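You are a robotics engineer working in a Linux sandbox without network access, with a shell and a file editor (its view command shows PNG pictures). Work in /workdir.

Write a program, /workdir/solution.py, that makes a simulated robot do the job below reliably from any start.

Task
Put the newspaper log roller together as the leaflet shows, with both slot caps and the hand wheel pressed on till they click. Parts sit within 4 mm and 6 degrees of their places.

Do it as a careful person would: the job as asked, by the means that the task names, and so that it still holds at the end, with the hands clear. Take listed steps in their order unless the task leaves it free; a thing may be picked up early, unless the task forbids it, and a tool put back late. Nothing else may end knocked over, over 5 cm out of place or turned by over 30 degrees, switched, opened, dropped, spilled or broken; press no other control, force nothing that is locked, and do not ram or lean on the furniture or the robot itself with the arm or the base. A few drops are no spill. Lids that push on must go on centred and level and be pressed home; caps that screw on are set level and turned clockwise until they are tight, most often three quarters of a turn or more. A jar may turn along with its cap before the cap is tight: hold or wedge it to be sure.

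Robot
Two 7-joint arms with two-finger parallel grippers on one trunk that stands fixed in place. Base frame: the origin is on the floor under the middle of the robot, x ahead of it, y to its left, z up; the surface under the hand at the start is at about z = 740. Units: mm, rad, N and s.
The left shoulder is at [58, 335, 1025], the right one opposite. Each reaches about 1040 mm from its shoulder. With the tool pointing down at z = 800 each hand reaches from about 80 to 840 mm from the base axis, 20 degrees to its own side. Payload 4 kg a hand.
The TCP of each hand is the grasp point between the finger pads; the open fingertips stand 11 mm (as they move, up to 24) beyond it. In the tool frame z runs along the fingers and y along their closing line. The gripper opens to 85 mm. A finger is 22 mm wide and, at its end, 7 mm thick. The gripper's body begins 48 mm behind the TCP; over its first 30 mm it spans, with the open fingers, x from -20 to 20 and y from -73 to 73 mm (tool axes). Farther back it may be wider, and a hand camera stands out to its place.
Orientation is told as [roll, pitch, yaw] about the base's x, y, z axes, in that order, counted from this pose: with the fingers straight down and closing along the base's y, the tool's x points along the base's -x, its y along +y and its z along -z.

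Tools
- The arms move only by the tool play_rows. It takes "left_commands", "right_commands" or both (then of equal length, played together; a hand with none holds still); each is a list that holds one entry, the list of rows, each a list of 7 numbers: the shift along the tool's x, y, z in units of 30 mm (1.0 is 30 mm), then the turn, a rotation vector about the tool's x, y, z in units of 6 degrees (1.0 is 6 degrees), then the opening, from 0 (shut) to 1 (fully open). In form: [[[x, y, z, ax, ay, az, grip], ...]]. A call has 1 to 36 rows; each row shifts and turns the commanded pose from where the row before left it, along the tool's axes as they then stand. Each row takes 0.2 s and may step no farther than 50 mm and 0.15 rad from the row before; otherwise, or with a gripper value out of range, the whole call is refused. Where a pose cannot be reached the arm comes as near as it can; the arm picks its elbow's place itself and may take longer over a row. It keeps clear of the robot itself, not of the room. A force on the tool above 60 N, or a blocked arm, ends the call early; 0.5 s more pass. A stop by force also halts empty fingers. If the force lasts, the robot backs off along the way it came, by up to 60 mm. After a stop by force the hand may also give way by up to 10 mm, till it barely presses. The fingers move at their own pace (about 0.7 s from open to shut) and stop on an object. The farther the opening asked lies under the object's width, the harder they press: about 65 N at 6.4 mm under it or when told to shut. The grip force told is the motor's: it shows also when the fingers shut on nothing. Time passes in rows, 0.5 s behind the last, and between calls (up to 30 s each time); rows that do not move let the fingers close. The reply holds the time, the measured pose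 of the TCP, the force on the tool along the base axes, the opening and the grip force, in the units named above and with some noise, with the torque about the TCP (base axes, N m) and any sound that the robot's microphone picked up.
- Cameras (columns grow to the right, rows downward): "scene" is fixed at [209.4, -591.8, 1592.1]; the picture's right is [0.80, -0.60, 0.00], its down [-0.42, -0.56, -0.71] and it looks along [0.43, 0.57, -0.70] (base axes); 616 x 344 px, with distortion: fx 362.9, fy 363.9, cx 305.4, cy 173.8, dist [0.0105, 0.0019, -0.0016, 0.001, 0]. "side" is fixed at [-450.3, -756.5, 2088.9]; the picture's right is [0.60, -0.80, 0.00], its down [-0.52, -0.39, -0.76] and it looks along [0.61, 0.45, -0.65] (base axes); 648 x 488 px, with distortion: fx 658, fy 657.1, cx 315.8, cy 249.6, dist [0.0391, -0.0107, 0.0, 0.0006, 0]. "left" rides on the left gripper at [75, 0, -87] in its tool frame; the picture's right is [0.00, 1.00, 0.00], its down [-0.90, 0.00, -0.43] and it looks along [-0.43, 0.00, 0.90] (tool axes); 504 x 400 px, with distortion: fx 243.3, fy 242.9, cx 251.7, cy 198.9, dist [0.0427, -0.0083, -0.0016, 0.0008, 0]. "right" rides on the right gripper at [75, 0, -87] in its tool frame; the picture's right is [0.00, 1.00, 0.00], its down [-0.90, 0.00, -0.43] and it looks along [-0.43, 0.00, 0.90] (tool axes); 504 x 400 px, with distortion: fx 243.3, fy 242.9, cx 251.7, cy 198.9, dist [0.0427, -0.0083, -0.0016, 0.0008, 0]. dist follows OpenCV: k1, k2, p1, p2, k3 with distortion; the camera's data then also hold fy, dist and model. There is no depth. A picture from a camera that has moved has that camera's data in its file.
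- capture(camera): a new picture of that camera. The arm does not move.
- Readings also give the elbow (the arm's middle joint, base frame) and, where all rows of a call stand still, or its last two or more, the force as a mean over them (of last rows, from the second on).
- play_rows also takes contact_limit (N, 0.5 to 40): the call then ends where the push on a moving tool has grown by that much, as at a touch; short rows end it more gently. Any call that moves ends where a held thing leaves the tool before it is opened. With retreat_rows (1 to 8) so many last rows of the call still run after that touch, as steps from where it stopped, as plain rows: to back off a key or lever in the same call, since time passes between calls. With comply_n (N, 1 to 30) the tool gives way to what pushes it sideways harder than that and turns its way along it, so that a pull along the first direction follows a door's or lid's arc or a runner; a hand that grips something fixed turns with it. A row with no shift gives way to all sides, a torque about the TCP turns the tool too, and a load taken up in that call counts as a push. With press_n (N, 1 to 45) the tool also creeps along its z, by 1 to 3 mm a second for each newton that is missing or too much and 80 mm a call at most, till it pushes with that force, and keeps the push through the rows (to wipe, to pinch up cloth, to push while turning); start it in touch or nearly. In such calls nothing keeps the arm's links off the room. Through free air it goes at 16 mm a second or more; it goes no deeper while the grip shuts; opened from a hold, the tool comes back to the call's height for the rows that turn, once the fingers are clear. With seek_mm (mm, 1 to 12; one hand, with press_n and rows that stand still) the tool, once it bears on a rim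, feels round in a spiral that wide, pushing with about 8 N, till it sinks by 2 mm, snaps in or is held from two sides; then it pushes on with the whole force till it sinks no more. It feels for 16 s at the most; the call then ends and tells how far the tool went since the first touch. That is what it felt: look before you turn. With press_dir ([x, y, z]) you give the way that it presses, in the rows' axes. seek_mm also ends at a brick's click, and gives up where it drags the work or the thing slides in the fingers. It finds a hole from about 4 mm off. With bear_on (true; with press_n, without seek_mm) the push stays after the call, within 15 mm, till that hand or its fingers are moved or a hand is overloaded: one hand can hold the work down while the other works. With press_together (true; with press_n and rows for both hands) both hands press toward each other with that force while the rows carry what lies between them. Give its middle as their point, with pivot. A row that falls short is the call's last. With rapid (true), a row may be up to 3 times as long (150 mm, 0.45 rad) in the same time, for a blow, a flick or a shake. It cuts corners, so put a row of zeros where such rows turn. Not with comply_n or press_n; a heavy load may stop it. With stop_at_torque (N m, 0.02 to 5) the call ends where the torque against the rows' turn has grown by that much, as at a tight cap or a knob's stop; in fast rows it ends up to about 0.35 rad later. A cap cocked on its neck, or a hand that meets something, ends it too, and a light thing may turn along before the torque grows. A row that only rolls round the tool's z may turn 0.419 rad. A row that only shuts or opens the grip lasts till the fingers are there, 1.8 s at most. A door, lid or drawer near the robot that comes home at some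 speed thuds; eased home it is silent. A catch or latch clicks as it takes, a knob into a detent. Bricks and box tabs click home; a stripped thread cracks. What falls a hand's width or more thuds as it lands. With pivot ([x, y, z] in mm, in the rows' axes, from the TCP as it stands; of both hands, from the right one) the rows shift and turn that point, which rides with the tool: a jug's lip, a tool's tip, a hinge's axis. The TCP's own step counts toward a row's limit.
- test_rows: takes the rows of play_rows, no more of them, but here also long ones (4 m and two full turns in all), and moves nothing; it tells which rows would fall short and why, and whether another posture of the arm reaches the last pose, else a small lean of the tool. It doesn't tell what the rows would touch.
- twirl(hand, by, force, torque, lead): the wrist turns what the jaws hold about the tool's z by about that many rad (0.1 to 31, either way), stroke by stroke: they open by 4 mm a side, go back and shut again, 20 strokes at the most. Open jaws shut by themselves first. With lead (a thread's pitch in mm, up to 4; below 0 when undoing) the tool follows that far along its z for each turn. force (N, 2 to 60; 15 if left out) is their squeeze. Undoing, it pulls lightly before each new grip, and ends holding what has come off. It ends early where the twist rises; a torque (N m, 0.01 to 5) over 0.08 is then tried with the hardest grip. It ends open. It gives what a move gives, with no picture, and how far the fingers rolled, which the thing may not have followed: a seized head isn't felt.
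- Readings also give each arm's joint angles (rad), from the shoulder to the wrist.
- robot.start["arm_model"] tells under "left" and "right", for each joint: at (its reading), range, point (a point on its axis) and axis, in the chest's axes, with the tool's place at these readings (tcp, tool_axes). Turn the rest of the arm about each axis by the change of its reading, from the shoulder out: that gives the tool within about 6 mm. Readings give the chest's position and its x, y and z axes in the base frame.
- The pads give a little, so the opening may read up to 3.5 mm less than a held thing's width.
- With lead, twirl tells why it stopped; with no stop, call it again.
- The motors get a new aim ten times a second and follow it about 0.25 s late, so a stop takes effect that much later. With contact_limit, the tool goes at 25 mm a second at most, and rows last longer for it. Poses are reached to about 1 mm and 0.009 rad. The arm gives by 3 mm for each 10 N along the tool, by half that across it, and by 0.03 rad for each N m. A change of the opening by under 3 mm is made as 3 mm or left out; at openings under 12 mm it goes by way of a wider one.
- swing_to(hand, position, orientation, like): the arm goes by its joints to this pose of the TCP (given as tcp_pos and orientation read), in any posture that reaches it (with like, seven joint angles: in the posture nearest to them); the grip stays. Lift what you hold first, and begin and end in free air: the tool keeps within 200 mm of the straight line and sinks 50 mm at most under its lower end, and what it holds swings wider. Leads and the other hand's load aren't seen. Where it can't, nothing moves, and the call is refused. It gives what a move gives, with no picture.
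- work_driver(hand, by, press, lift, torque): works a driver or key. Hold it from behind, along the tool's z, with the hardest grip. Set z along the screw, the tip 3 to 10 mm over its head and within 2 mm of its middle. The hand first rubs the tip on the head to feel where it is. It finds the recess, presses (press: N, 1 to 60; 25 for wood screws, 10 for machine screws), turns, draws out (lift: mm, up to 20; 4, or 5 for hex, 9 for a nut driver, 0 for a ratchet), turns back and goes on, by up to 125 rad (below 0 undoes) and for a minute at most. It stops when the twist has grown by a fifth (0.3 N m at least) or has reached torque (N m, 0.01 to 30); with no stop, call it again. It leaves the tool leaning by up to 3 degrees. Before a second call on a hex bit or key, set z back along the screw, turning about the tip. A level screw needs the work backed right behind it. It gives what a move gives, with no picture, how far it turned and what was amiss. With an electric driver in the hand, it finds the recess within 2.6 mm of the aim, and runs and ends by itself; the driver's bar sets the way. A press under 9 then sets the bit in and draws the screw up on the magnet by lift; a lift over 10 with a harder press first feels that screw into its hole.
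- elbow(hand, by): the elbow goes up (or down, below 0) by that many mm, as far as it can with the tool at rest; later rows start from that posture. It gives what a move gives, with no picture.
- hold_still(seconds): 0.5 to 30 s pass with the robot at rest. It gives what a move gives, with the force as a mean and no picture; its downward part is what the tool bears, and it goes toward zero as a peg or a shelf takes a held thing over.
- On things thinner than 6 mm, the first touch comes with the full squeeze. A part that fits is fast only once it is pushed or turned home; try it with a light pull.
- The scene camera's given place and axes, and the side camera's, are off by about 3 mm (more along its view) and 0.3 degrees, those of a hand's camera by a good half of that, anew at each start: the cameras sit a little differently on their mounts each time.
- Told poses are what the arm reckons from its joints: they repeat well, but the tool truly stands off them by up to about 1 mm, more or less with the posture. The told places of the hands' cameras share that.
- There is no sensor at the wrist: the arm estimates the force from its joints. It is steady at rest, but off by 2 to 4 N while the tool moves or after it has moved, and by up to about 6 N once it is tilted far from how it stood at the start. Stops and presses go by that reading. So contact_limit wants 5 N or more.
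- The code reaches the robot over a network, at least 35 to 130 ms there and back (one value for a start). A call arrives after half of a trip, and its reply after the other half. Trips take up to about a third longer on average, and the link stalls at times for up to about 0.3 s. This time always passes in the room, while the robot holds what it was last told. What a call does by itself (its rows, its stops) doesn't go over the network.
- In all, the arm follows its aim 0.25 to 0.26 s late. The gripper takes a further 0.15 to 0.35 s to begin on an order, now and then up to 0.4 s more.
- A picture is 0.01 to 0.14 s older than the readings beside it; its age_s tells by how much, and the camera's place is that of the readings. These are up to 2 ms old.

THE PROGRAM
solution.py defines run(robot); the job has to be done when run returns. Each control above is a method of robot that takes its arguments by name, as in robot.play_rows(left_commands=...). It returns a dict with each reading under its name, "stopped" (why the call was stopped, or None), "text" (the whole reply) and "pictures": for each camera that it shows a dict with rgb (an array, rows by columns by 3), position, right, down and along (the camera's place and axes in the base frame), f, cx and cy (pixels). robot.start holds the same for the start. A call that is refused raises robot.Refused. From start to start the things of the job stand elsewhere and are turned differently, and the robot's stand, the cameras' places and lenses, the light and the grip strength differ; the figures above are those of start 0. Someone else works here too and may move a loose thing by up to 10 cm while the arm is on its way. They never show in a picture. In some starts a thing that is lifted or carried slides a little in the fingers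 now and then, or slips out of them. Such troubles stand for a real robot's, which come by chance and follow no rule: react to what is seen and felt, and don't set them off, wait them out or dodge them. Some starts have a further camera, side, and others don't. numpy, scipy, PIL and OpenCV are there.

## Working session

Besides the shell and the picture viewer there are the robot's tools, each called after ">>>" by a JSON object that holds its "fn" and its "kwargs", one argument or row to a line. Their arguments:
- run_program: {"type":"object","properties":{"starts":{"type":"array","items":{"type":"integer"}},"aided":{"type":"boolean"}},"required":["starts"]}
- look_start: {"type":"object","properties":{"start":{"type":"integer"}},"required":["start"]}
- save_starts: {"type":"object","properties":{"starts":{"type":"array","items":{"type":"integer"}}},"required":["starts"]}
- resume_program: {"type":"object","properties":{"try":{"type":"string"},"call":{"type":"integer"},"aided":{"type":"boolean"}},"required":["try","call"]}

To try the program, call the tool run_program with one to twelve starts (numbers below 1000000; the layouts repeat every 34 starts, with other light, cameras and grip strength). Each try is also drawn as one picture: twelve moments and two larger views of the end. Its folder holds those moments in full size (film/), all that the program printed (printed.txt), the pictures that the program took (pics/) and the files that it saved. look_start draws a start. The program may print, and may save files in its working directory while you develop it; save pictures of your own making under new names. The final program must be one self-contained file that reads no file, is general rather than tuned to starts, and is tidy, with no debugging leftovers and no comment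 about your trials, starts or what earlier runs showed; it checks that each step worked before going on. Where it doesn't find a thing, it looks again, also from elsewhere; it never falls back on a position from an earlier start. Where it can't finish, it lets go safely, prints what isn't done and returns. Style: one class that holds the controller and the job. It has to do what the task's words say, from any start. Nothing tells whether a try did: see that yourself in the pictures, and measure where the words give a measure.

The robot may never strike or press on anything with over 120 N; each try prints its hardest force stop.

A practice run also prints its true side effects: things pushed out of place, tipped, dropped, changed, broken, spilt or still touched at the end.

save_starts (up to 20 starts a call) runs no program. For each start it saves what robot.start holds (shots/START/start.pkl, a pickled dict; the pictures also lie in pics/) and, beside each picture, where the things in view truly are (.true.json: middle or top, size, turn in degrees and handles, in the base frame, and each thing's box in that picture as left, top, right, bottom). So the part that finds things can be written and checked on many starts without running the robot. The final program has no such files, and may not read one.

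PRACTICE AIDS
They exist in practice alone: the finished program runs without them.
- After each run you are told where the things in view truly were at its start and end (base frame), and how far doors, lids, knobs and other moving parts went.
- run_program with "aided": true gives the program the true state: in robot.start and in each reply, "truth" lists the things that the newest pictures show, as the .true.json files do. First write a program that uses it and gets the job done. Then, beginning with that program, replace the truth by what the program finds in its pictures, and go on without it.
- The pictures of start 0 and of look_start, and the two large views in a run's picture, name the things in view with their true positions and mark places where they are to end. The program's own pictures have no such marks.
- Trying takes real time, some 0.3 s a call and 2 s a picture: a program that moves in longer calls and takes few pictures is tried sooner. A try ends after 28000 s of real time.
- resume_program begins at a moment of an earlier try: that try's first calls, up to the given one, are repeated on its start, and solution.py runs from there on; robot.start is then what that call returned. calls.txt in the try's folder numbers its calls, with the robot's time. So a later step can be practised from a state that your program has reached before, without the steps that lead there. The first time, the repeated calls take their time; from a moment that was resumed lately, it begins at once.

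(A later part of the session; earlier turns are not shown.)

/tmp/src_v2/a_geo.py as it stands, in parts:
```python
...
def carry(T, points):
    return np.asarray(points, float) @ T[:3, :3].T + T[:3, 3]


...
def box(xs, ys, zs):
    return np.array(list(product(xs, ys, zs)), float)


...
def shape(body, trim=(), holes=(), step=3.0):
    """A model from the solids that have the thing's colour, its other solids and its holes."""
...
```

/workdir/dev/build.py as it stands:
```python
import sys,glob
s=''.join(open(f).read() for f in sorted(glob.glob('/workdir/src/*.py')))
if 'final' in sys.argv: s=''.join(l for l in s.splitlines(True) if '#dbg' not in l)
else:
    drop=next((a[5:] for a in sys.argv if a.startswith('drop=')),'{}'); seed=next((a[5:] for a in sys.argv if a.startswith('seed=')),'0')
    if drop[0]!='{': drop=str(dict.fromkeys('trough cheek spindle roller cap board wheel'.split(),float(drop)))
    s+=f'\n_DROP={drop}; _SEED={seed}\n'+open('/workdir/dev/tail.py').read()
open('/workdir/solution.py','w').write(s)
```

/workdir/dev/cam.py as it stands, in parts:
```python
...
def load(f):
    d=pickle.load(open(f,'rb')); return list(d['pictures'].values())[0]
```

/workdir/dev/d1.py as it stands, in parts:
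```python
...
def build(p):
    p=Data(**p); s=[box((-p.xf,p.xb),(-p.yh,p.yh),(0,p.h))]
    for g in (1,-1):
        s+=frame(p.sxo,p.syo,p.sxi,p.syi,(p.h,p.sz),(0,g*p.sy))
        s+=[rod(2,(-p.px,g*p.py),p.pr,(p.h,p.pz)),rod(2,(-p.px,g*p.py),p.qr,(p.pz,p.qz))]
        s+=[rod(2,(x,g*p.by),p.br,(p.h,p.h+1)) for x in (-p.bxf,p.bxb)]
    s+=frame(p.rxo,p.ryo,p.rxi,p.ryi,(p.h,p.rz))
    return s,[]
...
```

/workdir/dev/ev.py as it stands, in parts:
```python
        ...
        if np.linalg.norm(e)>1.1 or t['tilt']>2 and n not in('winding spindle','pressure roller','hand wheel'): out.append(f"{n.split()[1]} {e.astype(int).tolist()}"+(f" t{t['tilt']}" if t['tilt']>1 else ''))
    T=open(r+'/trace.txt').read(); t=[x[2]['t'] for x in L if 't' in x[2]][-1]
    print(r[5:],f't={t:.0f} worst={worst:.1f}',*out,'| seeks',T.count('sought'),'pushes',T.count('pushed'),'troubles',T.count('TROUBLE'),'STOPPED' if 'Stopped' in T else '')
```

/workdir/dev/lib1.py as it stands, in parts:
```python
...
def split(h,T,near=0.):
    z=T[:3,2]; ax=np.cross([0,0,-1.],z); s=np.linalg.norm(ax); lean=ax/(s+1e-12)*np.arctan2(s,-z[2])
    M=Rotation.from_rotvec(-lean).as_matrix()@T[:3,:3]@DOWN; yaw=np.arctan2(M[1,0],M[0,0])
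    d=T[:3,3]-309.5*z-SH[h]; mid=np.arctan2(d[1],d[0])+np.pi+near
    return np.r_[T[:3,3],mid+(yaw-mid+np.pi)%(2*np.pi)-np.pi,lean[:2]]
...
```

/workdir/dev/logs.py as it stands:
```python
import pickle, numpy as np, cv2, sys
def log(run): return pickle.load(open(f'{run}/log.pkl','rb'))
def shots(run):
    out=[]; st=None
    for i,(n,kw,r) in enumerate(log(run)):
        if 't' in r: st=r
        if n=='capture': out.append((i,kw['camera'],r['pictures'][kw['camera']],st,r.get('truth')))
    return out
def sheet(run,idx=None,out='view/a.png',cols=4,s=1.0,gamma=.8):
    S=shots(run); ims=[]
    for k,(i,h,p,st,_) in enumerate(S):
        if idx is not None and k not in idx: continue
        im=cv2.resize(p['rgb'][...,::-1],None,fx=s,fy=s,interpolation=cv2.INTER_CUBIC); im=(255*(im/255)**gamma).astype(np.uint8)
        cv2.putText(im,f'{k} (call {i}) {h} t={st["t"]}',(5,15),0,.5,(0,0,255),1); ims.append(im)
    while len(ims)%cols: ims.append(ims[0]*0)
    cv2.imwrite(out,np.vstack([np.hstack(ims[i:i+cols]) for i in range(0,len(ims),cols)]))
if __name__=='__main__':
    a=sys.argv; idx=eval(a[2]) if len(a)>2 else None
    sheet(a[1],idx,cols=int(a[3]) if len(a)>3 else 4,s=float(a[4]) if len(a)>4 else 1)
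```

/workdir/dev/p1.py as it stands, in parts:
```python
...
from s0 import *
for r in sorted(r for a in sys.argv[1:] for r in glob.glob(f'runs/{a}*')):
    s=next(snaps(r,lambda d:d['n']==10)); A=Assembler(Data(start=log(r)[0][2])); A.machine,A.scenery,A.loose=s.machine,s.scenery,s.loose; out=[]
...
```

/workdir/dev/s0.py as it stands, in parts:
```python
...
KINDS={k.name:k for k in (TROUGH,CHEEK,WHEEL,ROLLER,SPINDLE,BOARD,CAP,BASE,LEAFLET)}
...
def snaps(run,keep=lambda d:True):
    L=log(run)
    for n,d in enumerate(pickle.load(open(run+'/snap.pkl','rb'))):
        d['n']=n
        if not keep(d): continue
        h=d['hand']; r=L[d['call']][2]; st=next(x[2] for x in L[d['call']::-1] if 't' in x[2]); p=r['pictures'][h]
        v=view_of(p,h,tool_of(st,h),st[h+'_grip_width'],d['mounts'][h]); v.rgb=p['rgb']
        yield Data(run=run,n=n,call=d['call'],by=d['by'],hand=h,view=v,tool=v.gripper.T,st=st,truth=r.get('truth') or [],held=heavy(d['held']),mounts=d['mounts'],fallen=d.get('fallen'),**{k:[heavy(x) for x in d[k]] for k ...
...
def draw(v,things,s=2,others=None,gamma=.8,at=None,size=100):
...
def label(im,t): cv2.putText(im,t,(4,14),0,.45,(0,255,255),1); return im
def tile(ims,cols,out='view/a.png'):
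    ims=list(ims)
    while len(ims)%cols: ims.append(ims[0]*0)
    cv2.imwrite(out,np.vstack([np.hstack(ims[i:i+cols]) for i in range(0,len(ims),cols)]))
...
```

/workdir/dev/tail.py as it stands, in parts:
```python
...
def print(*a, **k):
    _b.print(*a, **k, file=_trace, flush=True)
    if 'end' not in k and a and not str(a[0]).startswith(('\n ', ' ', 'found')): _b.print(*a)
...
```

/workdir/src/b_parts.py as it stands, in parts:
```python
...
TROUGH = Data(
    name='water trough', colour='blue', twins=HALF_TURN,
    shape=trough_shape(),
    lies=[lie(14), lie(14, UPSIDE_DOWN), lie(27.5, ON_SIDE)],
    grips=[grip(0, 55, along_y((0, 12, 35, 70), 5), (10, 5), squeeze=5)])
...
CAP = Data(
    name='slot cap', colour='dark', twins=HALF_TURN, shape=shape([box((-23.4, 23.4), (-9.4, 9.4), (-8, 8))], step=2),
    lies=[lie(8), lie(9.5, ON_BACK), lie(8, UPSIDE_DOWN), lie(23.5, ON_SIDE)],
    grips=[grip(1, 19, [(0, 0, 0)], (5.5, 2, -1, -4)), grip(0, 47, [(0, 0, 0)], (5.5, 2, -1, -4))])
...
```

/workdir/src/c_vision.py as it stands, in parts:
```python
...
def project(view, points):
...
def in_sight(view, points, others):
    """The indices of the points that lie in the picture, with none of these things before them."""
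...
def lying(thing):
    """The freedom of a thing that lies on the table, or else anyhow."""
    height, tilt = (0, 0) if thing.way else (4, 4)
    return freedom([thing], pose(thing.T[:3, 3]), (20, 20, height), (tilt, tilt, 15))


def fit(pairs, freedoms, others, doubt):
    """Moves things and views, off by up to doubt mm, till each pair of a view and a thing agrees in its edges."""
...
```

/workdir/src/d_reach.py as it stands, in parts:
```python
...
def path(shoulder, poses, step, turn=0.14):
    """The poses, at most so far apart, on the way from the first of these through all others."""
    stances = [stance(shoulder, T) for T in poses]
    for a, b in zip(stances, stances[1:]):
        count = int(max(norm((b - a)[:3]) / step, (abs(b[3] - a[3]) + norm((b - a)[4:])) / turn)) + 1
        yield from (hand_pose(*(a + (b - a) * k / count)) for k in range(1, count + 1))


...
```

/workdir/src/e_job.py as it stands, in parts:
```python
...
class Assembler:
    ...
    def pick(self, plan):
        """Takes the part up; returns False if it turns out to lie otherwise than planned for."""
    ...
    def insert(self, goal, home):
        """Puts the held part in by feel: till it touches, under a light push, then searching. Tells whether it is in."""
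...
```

>>> {"fn": "run_program", "kwargs": {
  "starts": [6,10,11,12],
  "aided": true
}}

```text
start 6: the program ran to its end; ended at 1133 s after 610 calls; force stops 0; side effects: none; picture: runs/019_start6/film.png
truly, at the start (base frame, mm): side cheek middle [609.0, 444.0, 808.0], turned -88.0 degrees; side cheek middle [611.0, 392.0, 808.0], turned -88.0 degrees; water trough middle [682.0, 228.0, 754.0], turned 6.0 degrees; feed board middle [667.0, 300.0, 746.0], turned 0.0 degrees; winding spindle middle [606.0, -215.0, 759.0], turned -96.0 degrees; pressure roller middle [587.0, -269.0, 764.0], turned -96.0 degrees; slot cap middle [499.0, 257.0, 748.0], turned 9.0 degrees; slot cap middle [388.0, 382.0, 748.0], turned 122.0 degrees; hand wheel middle [678.0, -373.0, 772.0], turned 8.0 degrees; shaft rest middle [590.0, -242.0, 752.0], turned -96.0 degrees
truly, at the end (base frame, mm): side cheek middle [640.0, 113.0, 818.0], turned -90.0 degrees; side cheek middle [640.0, -112.0, 818.0], turned -90.0 degrees; water trough middle [640.0, 0.0, 772.0], turned -90.0 degrees; feed board middle [618.0, 23.0, 798.0], turned -70.0 degrees; winding spindle middle [640.0, -13.0, 820.0], turned -180.0 degrees; pressure roller middle [640.0, 1.0, 846.0], turned 0.0 degrees; slot cap middle [640.0, -112.0, 876.0], turned -90.0 degrees; slot cap middle [640.0, 113.0, 876.0], turned 90.0 degrees; hand wheel middle [678.0, -373.0, 772.0], turned 8.0 degrees; cheek holder middle [610.0, 418.0, 753.0], turned -88.0 degrees
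the water trough has left the fingers; looking again
the winding spindle has left the fingers; looking again
the pressure roller has left the fingers; looking again
the slot cap is no longer where it was; looking again
the feed board has left the fingers; looking again
the feed board is not to be seen; looking again
the feed board is not to be seen; looking again
the feed board is not to be seen; looking again
the feed board is not to be seen; looking again
the feed board is not to be seen; looking again
the feed board is not to be seen; looking again
the feed board is not to be seen; looking again
the feed board is not to be seen; looking again
the feed board is not to be seen; looking again
Stopped: the feed board could not be fitted. Not fitted: feed board, hand wheel.
cpu 109.5 calls 611 pictures 213

start 10: the program ran to its end; ended at 1994 s after 911 calls; force stops 0; side effects: none; picture: runs/019_start10/film.png
truly, at the start (base frame, mm): side cheek middle [734.0, 444.0, 808.0], turned -76.0 degrees; side cheek middle [746.0, 394.0, 808.0], turned -76.0 degrees; water trough middle [499.0, 172.0, 754.0], turned -169.0 degrees; feed board middle [508.0, 431.0, 746.0], turned 11.0 degrees; winding spindle middle [709.0, -217.0, 759.0], turned -96.0 degrees; pressure roller middle [690.0, -272.0, 764.0], turned -96.0 degrees; slot cap middle [518.0, -82.0, 748.0], turned -113.0 degrees; slot cap middle [504.0, 264.0, 748.0], turned 90.0 degrees; hand wheel middle [738.0, -397.0, 772.0], turned 30.0 degrees; shaft rest middle [693.0, -244.0, 752.0], turned -96.0 degrees
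truly, at the end (base frame, mm): side cheek middle [690.0, -112.0, 818.0], turned -90.0 degrees; side cheek middle [690.0, 112.0, 818.0], turned -90.0 degrees; water trough middle [690.0, 1.0, 772.0], turned 90.0 degrees; feed board middle [508.0, 431.0, 746.0], turned 11.0 degrees; winding spindle middle [690.0, -12.0, 820.0], turned -180.0 degrees; pressure roller middle [690.0, 0.0, 846.0], turned -180.0 degrees; slot cap middle [690.0, -112.0, 876.0], turned -90.0 degrees; slot cap middle [697.0, 294.0, 748.0], turned 113.0 degrees; hand wheel middle [740.0, -406.0, 772.0], turned 28.0 degrees
the winding spindle has left the fingers; looking again
the winding spindle does not go home; looking again
the pressure roller has left the fingers; looking again
the slot cap has left the fingers; looking again
the slot cap has left the fingers; looking again
the slot cap does not go home; looking again
the slot cap does not go home; looking again
the slot cap does not go home; looking again
the slot cap does not go home; looking again
the slot cap does not go home; looking again
the slot cap does not go home; looking again
the slot cap does not go home; looking again
Stopped: the slot cap could not be fitted. Not fitted: slot cap, feed board, hand wheel.
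cpu 120.5 calls 912 pictures 290

start 11: the program ran to its end; ended at 716 s after 372 calls; force stops 0; side effects: none; picture: runs/019_start11/film.png
truly, at the start (base frame, mm): side cheek middle [723.0, 485.0, 808.0], turned -68.0 degrees; side cheek middle [742.0, 437.0, 808.0], turned -68.0 degrees; water trough middle [598.0, 262.0, 754.0], turned 14.0 degrees; feed board middle [656.0, 348.0, 746.0], turned -2.0 degrees; winding spindle middle [597.0, -147.0, 759.0], turned -96.0 degrees; pressure roller middle [579.0, -202.0, 764.0], turned -96.0 degrees; slot cap middle [435.0, 52.0, 748.0], turned 176.0 degrees; slot cap middle [621.0, 469.0, 748.0], turned -44.0 degrees; hand wheel middle [694.0, -288.0, 772.0], turned 23.0 degrees; shaft rest middle [582.0, -174.0, 752.0], turned -96.0 degrees; wheel rest middle [696.0, -294.0, 749.0], turned -67.0 degrees
truly, at the end (base frame, mm): side cheek middle [640.0, -62.0, 818.0], turned -90.0 degrees; side cheek middle [399.0, 241.0, 746.0], turned 150.0 degrees; water trough middle [640.0, 49.0, 772.0], turned -90.0 degrees; feed board middle [656.0, 348.0, 746.0], turned -2.0 degrees; winding spindle middle [597.0, -147.0, 759.0], turned -96.0 degrees; pressure roller middle [579.0, -202.0, 764.0], turned -96.0 degrees; slot cap middle [435.0, 52.0, 748.0], turned 176.0 degrees; slot cap middle [621.0, 469.0, 748.0], turned -44.0 degrees; hand wheel middle [694.0, -288.0, 772.0], turned 23.0 degrees
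the water trough has left the fingers; looking again
the side cheek has left the fingers; looking again
[ 339. -388.  832.] is out of reach; looking again
[ 338. -387.  832.] is out of reach; looking again
[ 339. -387.  832.] is out of reach; looking again
[ 339. -386.  832.] is out of reach; looking again
[ 339. -388.  832.] is out of reach; looking again
[ 339. -387.  832.] is out of reach; looking again
[ 340. -387.  832.] is out of reach; looking again
[ 340. -387.  832.] is out of reach; looking again
Stopped: the side cheek could not be fitted. Not fitted: side cheek, winding spindle, pressure roller, slot cap, slot cap, feed board, hand wheel.
cpu 87.0 calls 373 pictures 142

start 12: the program ran to its end; ended at 850 s after 307 calls; force stops 0; side effects: none; picture: runs/019_start12/film.png
truly, at the start (base frame, mm): side cheek middle [735.0, 427.0, 808.0], turned -108.0 degrees; side cheek middle [719.0, 378.0, 808.0], turned -108.0 degrees; water trough middle [759.0, 104.0, 754.0], turned -94.0 degrees; feed board middle [581.0, 429.0, 746.0], turned -112.0 degrees; winding spindle middle [589.0, -219.0, 759.0], turned -84.0 degrees; pressure roller middle [582.0, -276.0, 764.0], turned -84.0 degrees; slot cap middle [665.0, 256.0, 748.0], turned -160.0 degrees; slot cap middle [434.0, 351.0, 748.0], turned 153.0 degrees; hand wheel middle [674.0, -387.0, 772.0], turned 28.0 degrees; shaft rest middle [579.0, -249.0, 752.0], turned -84.0 degrees
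truly, at the end (base frame, mm): side cheek middle [735.0, 427.0, 808.0], turned -108.0 degrees; side cheek middle [719.0, 378.0, 808.0], turned -108.0 degrees; water trough middle [740.0, 43.0, 754.0], turned -91.0 degrees; feed board middle [581.0, 429.0, 746.0], turned -112.0 degrees; winding spindle middle [589.0, -219.0, 759.0], turned -84.0 degrees; pressure roller middle [582.0, -276.0, 764.0], turned -84.0 degrees; slot cap middle [665.0, 256.0, 748.0], turned -160.0 degrees; slot cap middle [434.0, 351.0, 748.0], turned 153.0 degrees; hand wheel middle [674.0, -387.0, 772.0], turned 28.0 degrees
the water trough has left the fingers; looking again
there is no way to take the water trough up; looking again
there is no way to take the water trough up; looking again
there is no way to take the water trough up; looking again
there is no way to take the water trough up; looking again
there is no way to take the water trough up; looking again
there is no way to take the water trough up; looking again
there is no way to take the water trough up; looking again
there is no way to take the water trough up; looking again
there is no way to take the water trough up; looking again
Stopped: the water trough could not be fitted. Not fitted: water trough, side cheek, side cheek, winding spindle, pressure roller, slot cap, slot cap, feed board, hand wheel.
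cpu 599.0 calls 308 pictures 120
```

```bash
cd /workdir && cat > dev/dr.py <<'EOF'
# after each trouble: where the part truly lay, and what was found
from s0 import *
import re
for r in sorted((r for a in sys.argv[1:] for r in glob.glob(f'runs/{a}*')),key=lambda r:(r[:8],int(r.split('start')[1]))):
    L=log(r); T=open(r+'/trace.txt').read().split('\n'); last=None; print(r[5:])
    for i,l in enumerate(T):
        if not l.startswith(' TROUBLE'): continue
        why=T[i-1][-70:].replace('; looking again',''); call=int(l.split()[-1]); name=next((k for k in KINDS if k in why),None)
        if why==last and 'left the' not in why and 'home' not in why: continue
        last=why; tr={tuple(t['centre']):t for _,_,x in L[call+6:call+34] for t in x.get('truth') or [] if t['name']==name}
        f=next((x for x in T[i:] if x.startswith('found')),'found []'); found=[x for x in eval(f[6:]) if name and x[0]==name[-5:]]
        print('  ',call,why,'| true',[(*map(int,t['centre']),int(t['yaw']),t['tilt']) for t in tr.values()],'| found',[(*map(int,x[1]),x[2],x[3]) for x in found])
EOF
python3 dev/dr.py 019; grep -h -E "DROPPED|STOPOVER" runs/019*/trace.txt | cut -c1-120; cat > /tmp/q.py <<'EOF'
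import sys; sys.path.insert(0,'dev')
from s0 import *
ims=[]
for r,pick in(('runs/019_start6',lambda S:[S[-4],S[-3]]),('runs/019_start12',lambda S:[S[-4],S[-2]]),('runs/019_start10',lambda S:[s for s in S if s.by=='find_fallen'][-4:-2])):
    N=len(pickle.load(open(r+'/snap.pkl','rb')))
    for s in pick(list(snaps(r,lambda d:d['n']>N-5 or d['by']=='find_fallen'))):
        ims.append(label(draw(s.view,[],1),f'{r[-7:]} {s.call} {s.by}'))
tile(ims,3)
EOF
python3 /tmp/q.py
```

```text
019_start6
   35 the water trough has left the fingers | true [(650, 3, 778, -97, 6)] | found [(650, 1, 778, None, 0.61)]
   140 the winding spindle has left the fingers | true [(607, -215, 759, -96, 90)] | found [(594, -214, 753, None, 0.54)]
   202 the pressure roller has left the fingers | true [(590, -270, 764, -97, 90)] | found [(590, -269, 763, None, 0.76)]
   262 .83 1.0 [1.2 0.1]the slot cap is no longer where it was | true [(532, 206, 748, 8, 0), (388, 382, 748, 122, 0)] | found [(389, 383, 748, 0, 0.92), (533, 206, 748, 0, 0.82)]
   345 the feed board has left the fingers | true [(618, 23, 798, -70, 48)] | found []
   371 the feed board is not to be seen | true [(618, 23, 798, -70, 48)] | found []
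019_start10
   95 the winding spindle has left the fingers | true [(699, -11, 857, -165, 74)] | found [(700, -8, 853, None, 0.37)]
   164 the winding spindle does not go home | true [(699, -13, 857, -165, 74)] | found [(698, -1, 852, None, 0.67)]
   228 the pressure roller has left the fingers | true [(701, -217, 767, 111, 96)] | found [(701, -218, 766, None, 0.76)]
   290 the slot cap has left the fingers | true [(543, -88, 748, -109, 0), (504, 264, 748, 90, 0)] | found [(505, 265, 748, 0, 0.92), (542, -88, 748, 0, 0.9)]
   357 the slot cap has left the fingers | true [(690, -112, 876, -90, 0), (696, 294, 748, 114, 180)] | found [(696, 295, 748, 0, 0.93)]
   426 the slot cap does not go home | true [(690, -112, 876, -90, 0), (697, 294, 748, 114, 180)] | found [(697, 295, 747, None, 0.81)]
   497 the slot cap does not go home | true [] | found [(698, 294, 747, None, 0.81)]
   570 the slot cap does not go home | true [(690, -112, 876, -90, 0), (698, 295, 748, 114, 180)] | found [(698, 295, 747, None, 0.8)]
   641 the slot cap does not go home | true [(690, -112, 876, -90, 0), (697, 293, 748, 114, 180)] | found [(697, 294, 747, None, 0.8)]
   714 the slot cap does not go home | true [(690, -112, 876, -90, 0), (697, 294, 748, 113, 180)] | found [(697, 295, 747, None, 0.81)]
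   785 the slot cap does not go home | true [(690, -112, 876, -90, 0), (697, 294, 748, 113, 180)] | found [(698, 295, 747, None, 0.81)]
   856 the slot cap does not go home | true [(690, -112, 876, -90, 0), (697, 294, 748, 113, 180)] | found [(697, 295, 747, None, 0.81)]
019_start11
   34 the water trough has left the fingers | true [(623, 260, 754, -17, 0)] | found [(624, 261, 754, 0, 0.83)]
   119 the side cheek has left the fingers | true [(640, -62, 818, -90, 0), (746, 176, 754, -180, 93)] | found [(747, 177, 754, None, 0.74)]
   173 [ 339. -388.  832.] is out of reach | true [] | found []
   197 [ 338. -387.  832.] is out of reach | true [] | found []
   221 [ 339. -387.  832.] is out of reach | true [] | found []
   245 [ 339. -386.  832.] is out of reach | true [] | found []
   269 [ 339. -388.  832.] is out of reach | true [] | found []
   293 [ 339. -387.  832.] is out of reach | true [] | found []
   317 [ 340. -387.  832.] is out of reach | true [] | found []
019_start12
   34 the water trough has left the fingers | true [(740, 43, 754, -91, 0)] | found [(741, 45, 754, 0, 0.81)]
   68 there is no way to take the water trough up | true [(740, 43, 754, -91, 0)] | found [(741, 45, 754, 0, 0.81)]
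   seen 0.63 0.78 [0.9 0. ]   seen 0.66 0.73 [0.3 0. ] DROPPED winding spindle 15 17 [686. -19. 936.]
   seen 0.73 0.9 [1.1 0. ]   seen 0.81 0.9 [0. 0.] DROPPED pressure roller 7 16 [691. -42. 940.]
   seen 0.83 0.99 [0.2 0. ]   seen 0.88 0.93 [0.1 0.1] DROPPED slot cap 2 12 [ 622. -101.  930.]
   seen 0.83 1.0 [0.6 0.1]   seen 0.89 0.97 [0.1 0. ] DROPPED slot cap 11 14 [690. 113. 937.]
   seen 0.79 0.94 [1.5 2.2]   seen 0.82 0.91 [0.6 0.2] DROPPED water trough 8 17 [633.  94. 874.]
   seen 0.67 0.85 [1.3 0.2]   seen 0.74 0.85 [0.2 0.3] DROPPED side cheek 11 14 [642. 161. 935.]
  308 side cheek left 8.9 70 85 [  0.  16. -27.] [ 0.   -0.81  0.59] 1 STOPOVER
   seen 0.59 0.71 [0.6 1. ]   seen 0.66 0.74 [0.4 0.2] DROPPED water trough 5 9 [639.   2. 834.]
   seen 0.75 0.9 [0.7 1.1]   seen 0.8 0.91 [0.4 0.1] DROPPED water trough 15 16 [640.   3. 834.]
   seen 0.63 0.77 [0.6 0.2]   seen 0.72 0.82 [0.5 0. ] DROPPED winding spindle 2 15 [ 623. -144.  930.]
   seen 0.77 0.95 [0.5 0.1]   seen 0.83 0.86 [0.2 0. ] DROPPED pressure roller 1 17 [ 616. -188.  941.]
   seen 0.83 0.99 [0.7 0. ]   seen 0.89 0.98 [0.3 0. ] DROPPED feed board 13 17 [578. -10. 936.]
```

View /workdir/view/a.png

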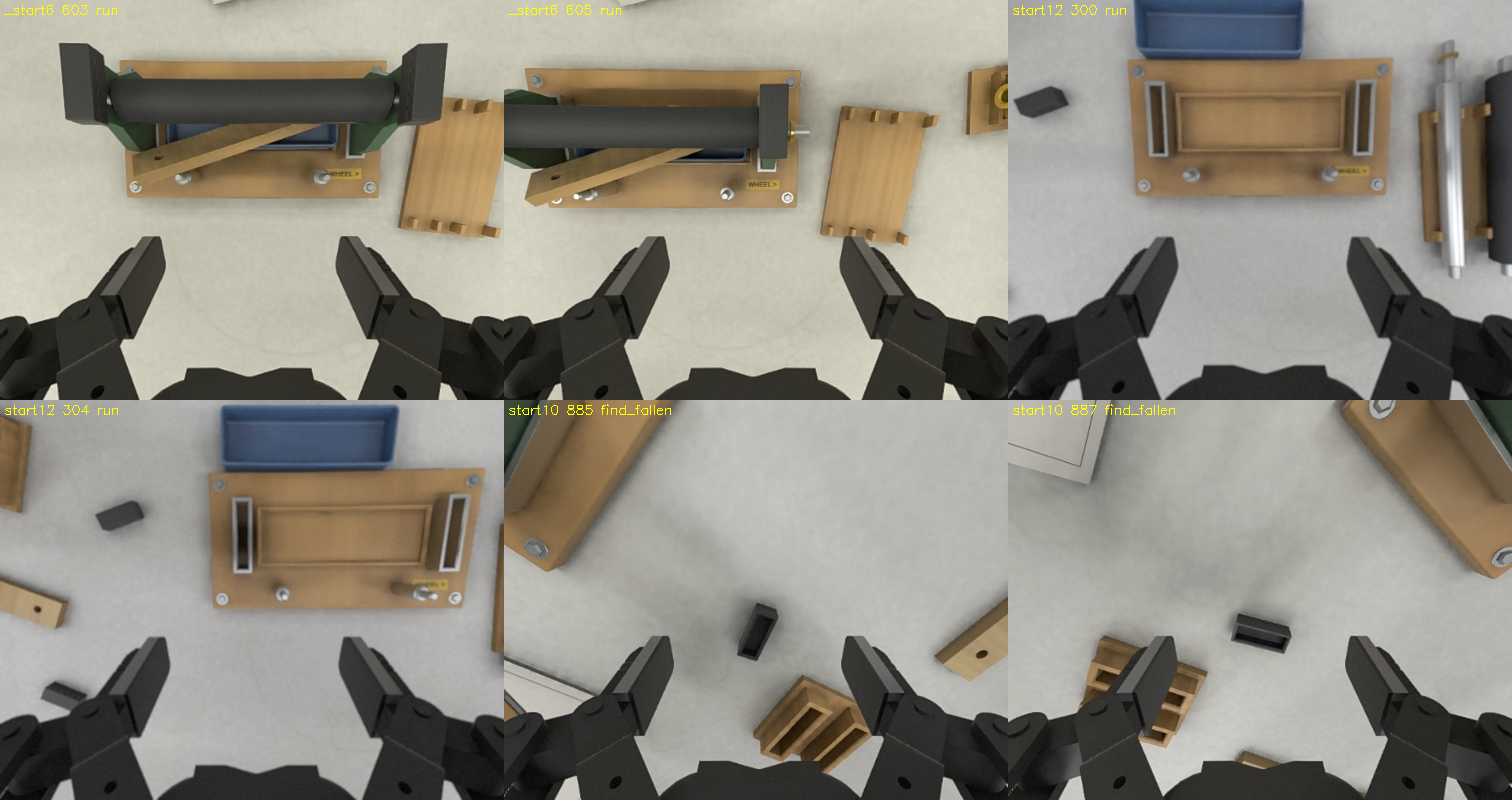

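```bash
cd /workdir
python3 dev/sl.py 019 | cut -c1-400; cat > /tmp/q.py <<'EOF'
import sys; sys.path.insert(0,'dev')
from s0 import *
def relief(part,views,others):
    half=np.ptp(np.vstack(part.shape.body),axis=0)/2; long=half.argmax(); out=[]
    for axis in range(3):
        if axis==long: continue
        for s in (1,-1):
            g=[np.linspace(-h+1.5,h-1.5,9 if k!=axis else 1) if k!=axis else [s*h] for k,h in enumerate(half)]
            P=box(*g); rim=(np.abs(P)>=half-1.6).sum(1)>1; W=carry(part.T,P); n=part.T[:3,axis]*s; r=[]
            for v in views:
                d=v.T[:3,3]-W.mean(0); c=d@n/norm(d)
                if c>.25 and len(in_sight(v,W,others))>70:
                    b=cv2.remap(v.image,project(v,W)[None].astype(np.float32),None,cv2.INTER_LINEAR)[0].mean(1); inner=(np.abs(P)<half*.6).sum(1)==2
                    r.append(f'{c:.1f}:{np.median(b[inner]):.0f}/{np.median(b[rim]):.0f}')
            out.append(f"{'xyz'[axis]}{'+-'[s<0]}(up{n[2]:.0f}) "+' '.join(r))
    return ' | '.join(out)
for r in ('runs/019_start10','runs/019_start6','runs/019_start11','runs/019_start12'):
    S=list(snaps(r,lambda d:d['by']=='find_fallen'))
    for i in range(0,min(len(S),28),4):
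        s=S[i]; p=s.loose[-1]
        if p.kind in(CAP,TROUGH):
            vs=[x.view for x in S[i:i+4]]; o=s.machine+s.scenery+s.loose[:-1]; fit([(v,p) for v in vs],[lying(p)],o,5); print(r[-7:],p.kind.name,relief(p,vs,o))
for s in snaps('runs/018_start9',lambda d:203<=d['call']<=208):
    p=[q for q in s.loose if q.kind is CAP][0]; fit([(s.view,p)],[lying(p)],[],5); print(s.call,relief(p,[s.view],[]))
EOF
python3 /tmp/q.py
```

```text
019_start6 grip 38 carries 11: 
019_start10 grip 39 carries 18: cheek@54 k2 [-1, -1, -5]; spindle@164 k23 [1, 1, -2] tilt75; roller@270 k2 [1, -1, -3] tilt87; cap@614 k2 [0, 0, -3]
019_start11 grip 47 carries 5: 
019_start12 grip 34 carries 1: 
start10 slot cap y+(up-0) 0.5:42/51 | y-(up0) 0.5:36/48 | z+(up1) 0.8:64/74 0.8:84/88 0.8:73/87 0.8:36/40 | z-(up-1) 
start10 slot cap y+(up0) 0.5:38/38 | y-(up-0) 0.5:40/44 | z+(up1) 0.8:18/42 0.8:21/73 0.8:79/87 0.8:20/47 | z-(up-1) 
start10 slot cap y+(up-0) 0.5:38/42 | y-(up0) 0.5:40/49 | z+(up1) 0.8:18/41 0.8:22/72 0.8:80/79 0.8:16/45 | z-(up-1) 
start10 slot cap y+(up0) 0.5:37/42 | y-(up-0) 0.5:39/48 | z+(up1) 0.8:19/41 0.8:21/74 0.8:78/80 0.8:15/45 | z-(up-1) 
_start6 water trough x+(up-0)  | x-(up0) 0.4:60/73 | z+(up1) 0.9:113/69 0.9:105/82 0.9:110/85 0.9:84/68 | z-(up-1) 
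start11 water trough x+(up0) 0.3:75/96 | x-(up-0) 0.3:77/104 | z+(up1) 0.9:70/101 0.9:106/112 0.9:105/108 0.9:82/103 | z-(up-1) 
start12 water trough x+(up0)  | x-(up-0)  | z+(up1) 0.9:79/98 0.9:101/99 0.9:114/104 0.9:94/100 | z-(up-1) 
203 y+(up-0)  | y-(up0)  | z+(up1) 0.9:71/79 | z-(up-1) 
206 y+(up1) 0.6:68/75 | y-(up-1)  | z+(up-0) 0.8:40/40 | z-(up0) 
208 y+(up1)  | y-(up-1)  | z+(up-0) 1.0:37/35 | z-(up0) 
```

```bash
cd /workdir; wc -l src/*.py dev/*.py
```

```text
   141 src/a_geo.py
   179 src/b_parts.py
   428 src/c_vision.py
   157 src/d_reach.py
   395 src/e_job.py
     8 dev/build.py
    33 dev/cam.py
    15 dev/d1.py
    10 dev/d2.py
    44 dev/d3.py
    59 dev/dims.py
    12 dev/dr.py
    13 dev/e1.py
    47 dev/e2.py
    39 dev/e3.py
    37 dev/e4.py
    11 dev/e5.py
    16 dev/ev.py
     3 dev/exp.py
   103 dev/geo.py
    17 dev/hook.py
    12 dev/leaf.py
    35 dev/lib0.py
    42 dev/lib1.py
    19 dev/logs.py
    11 dev/mont.py
    13 dev/p1.py
     7 dev/p2.py
    51 dev/s0.py
    14 dev/s1.py
    13 dev/s10.py
     8 dev/s11.py
    18 dev/s2.py
     6 dev/s2b.py
    29 dev/s3.py
    11 dev/s4.py
    16 dev/s5.py
    46 dev/s6.py
    19 dev/s7.py
    11 dev/s8.py
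     9 dev/s9.py
    22 dev/sl.py
    13 dev/snap.py
    13 dev/summ.py
    14 dev/t1.py
     9 dev/t2.py
     9 dev/t3.py
    18 dev/t4.py
    17 dev/t5.py
     3 dev/t6.py
    12 dev/t7.py
    35 dev/t8.py
    58 dev/tail.py
    17 dev/u1.py
    30 dev/u2.py
     9 dev/u3.py
    32 dev/v1.py
    26 dev/v2.py
    25 dev/v3.py
    20 dev/v4.py
    14 dev/v5.py
    23 dev/v6.py
     7 dev/v7.py
    13 dev/v8.py
    42 dev/v9.py
    12 dev/x1.py
    13 dev/x2.py
  2663 total
```

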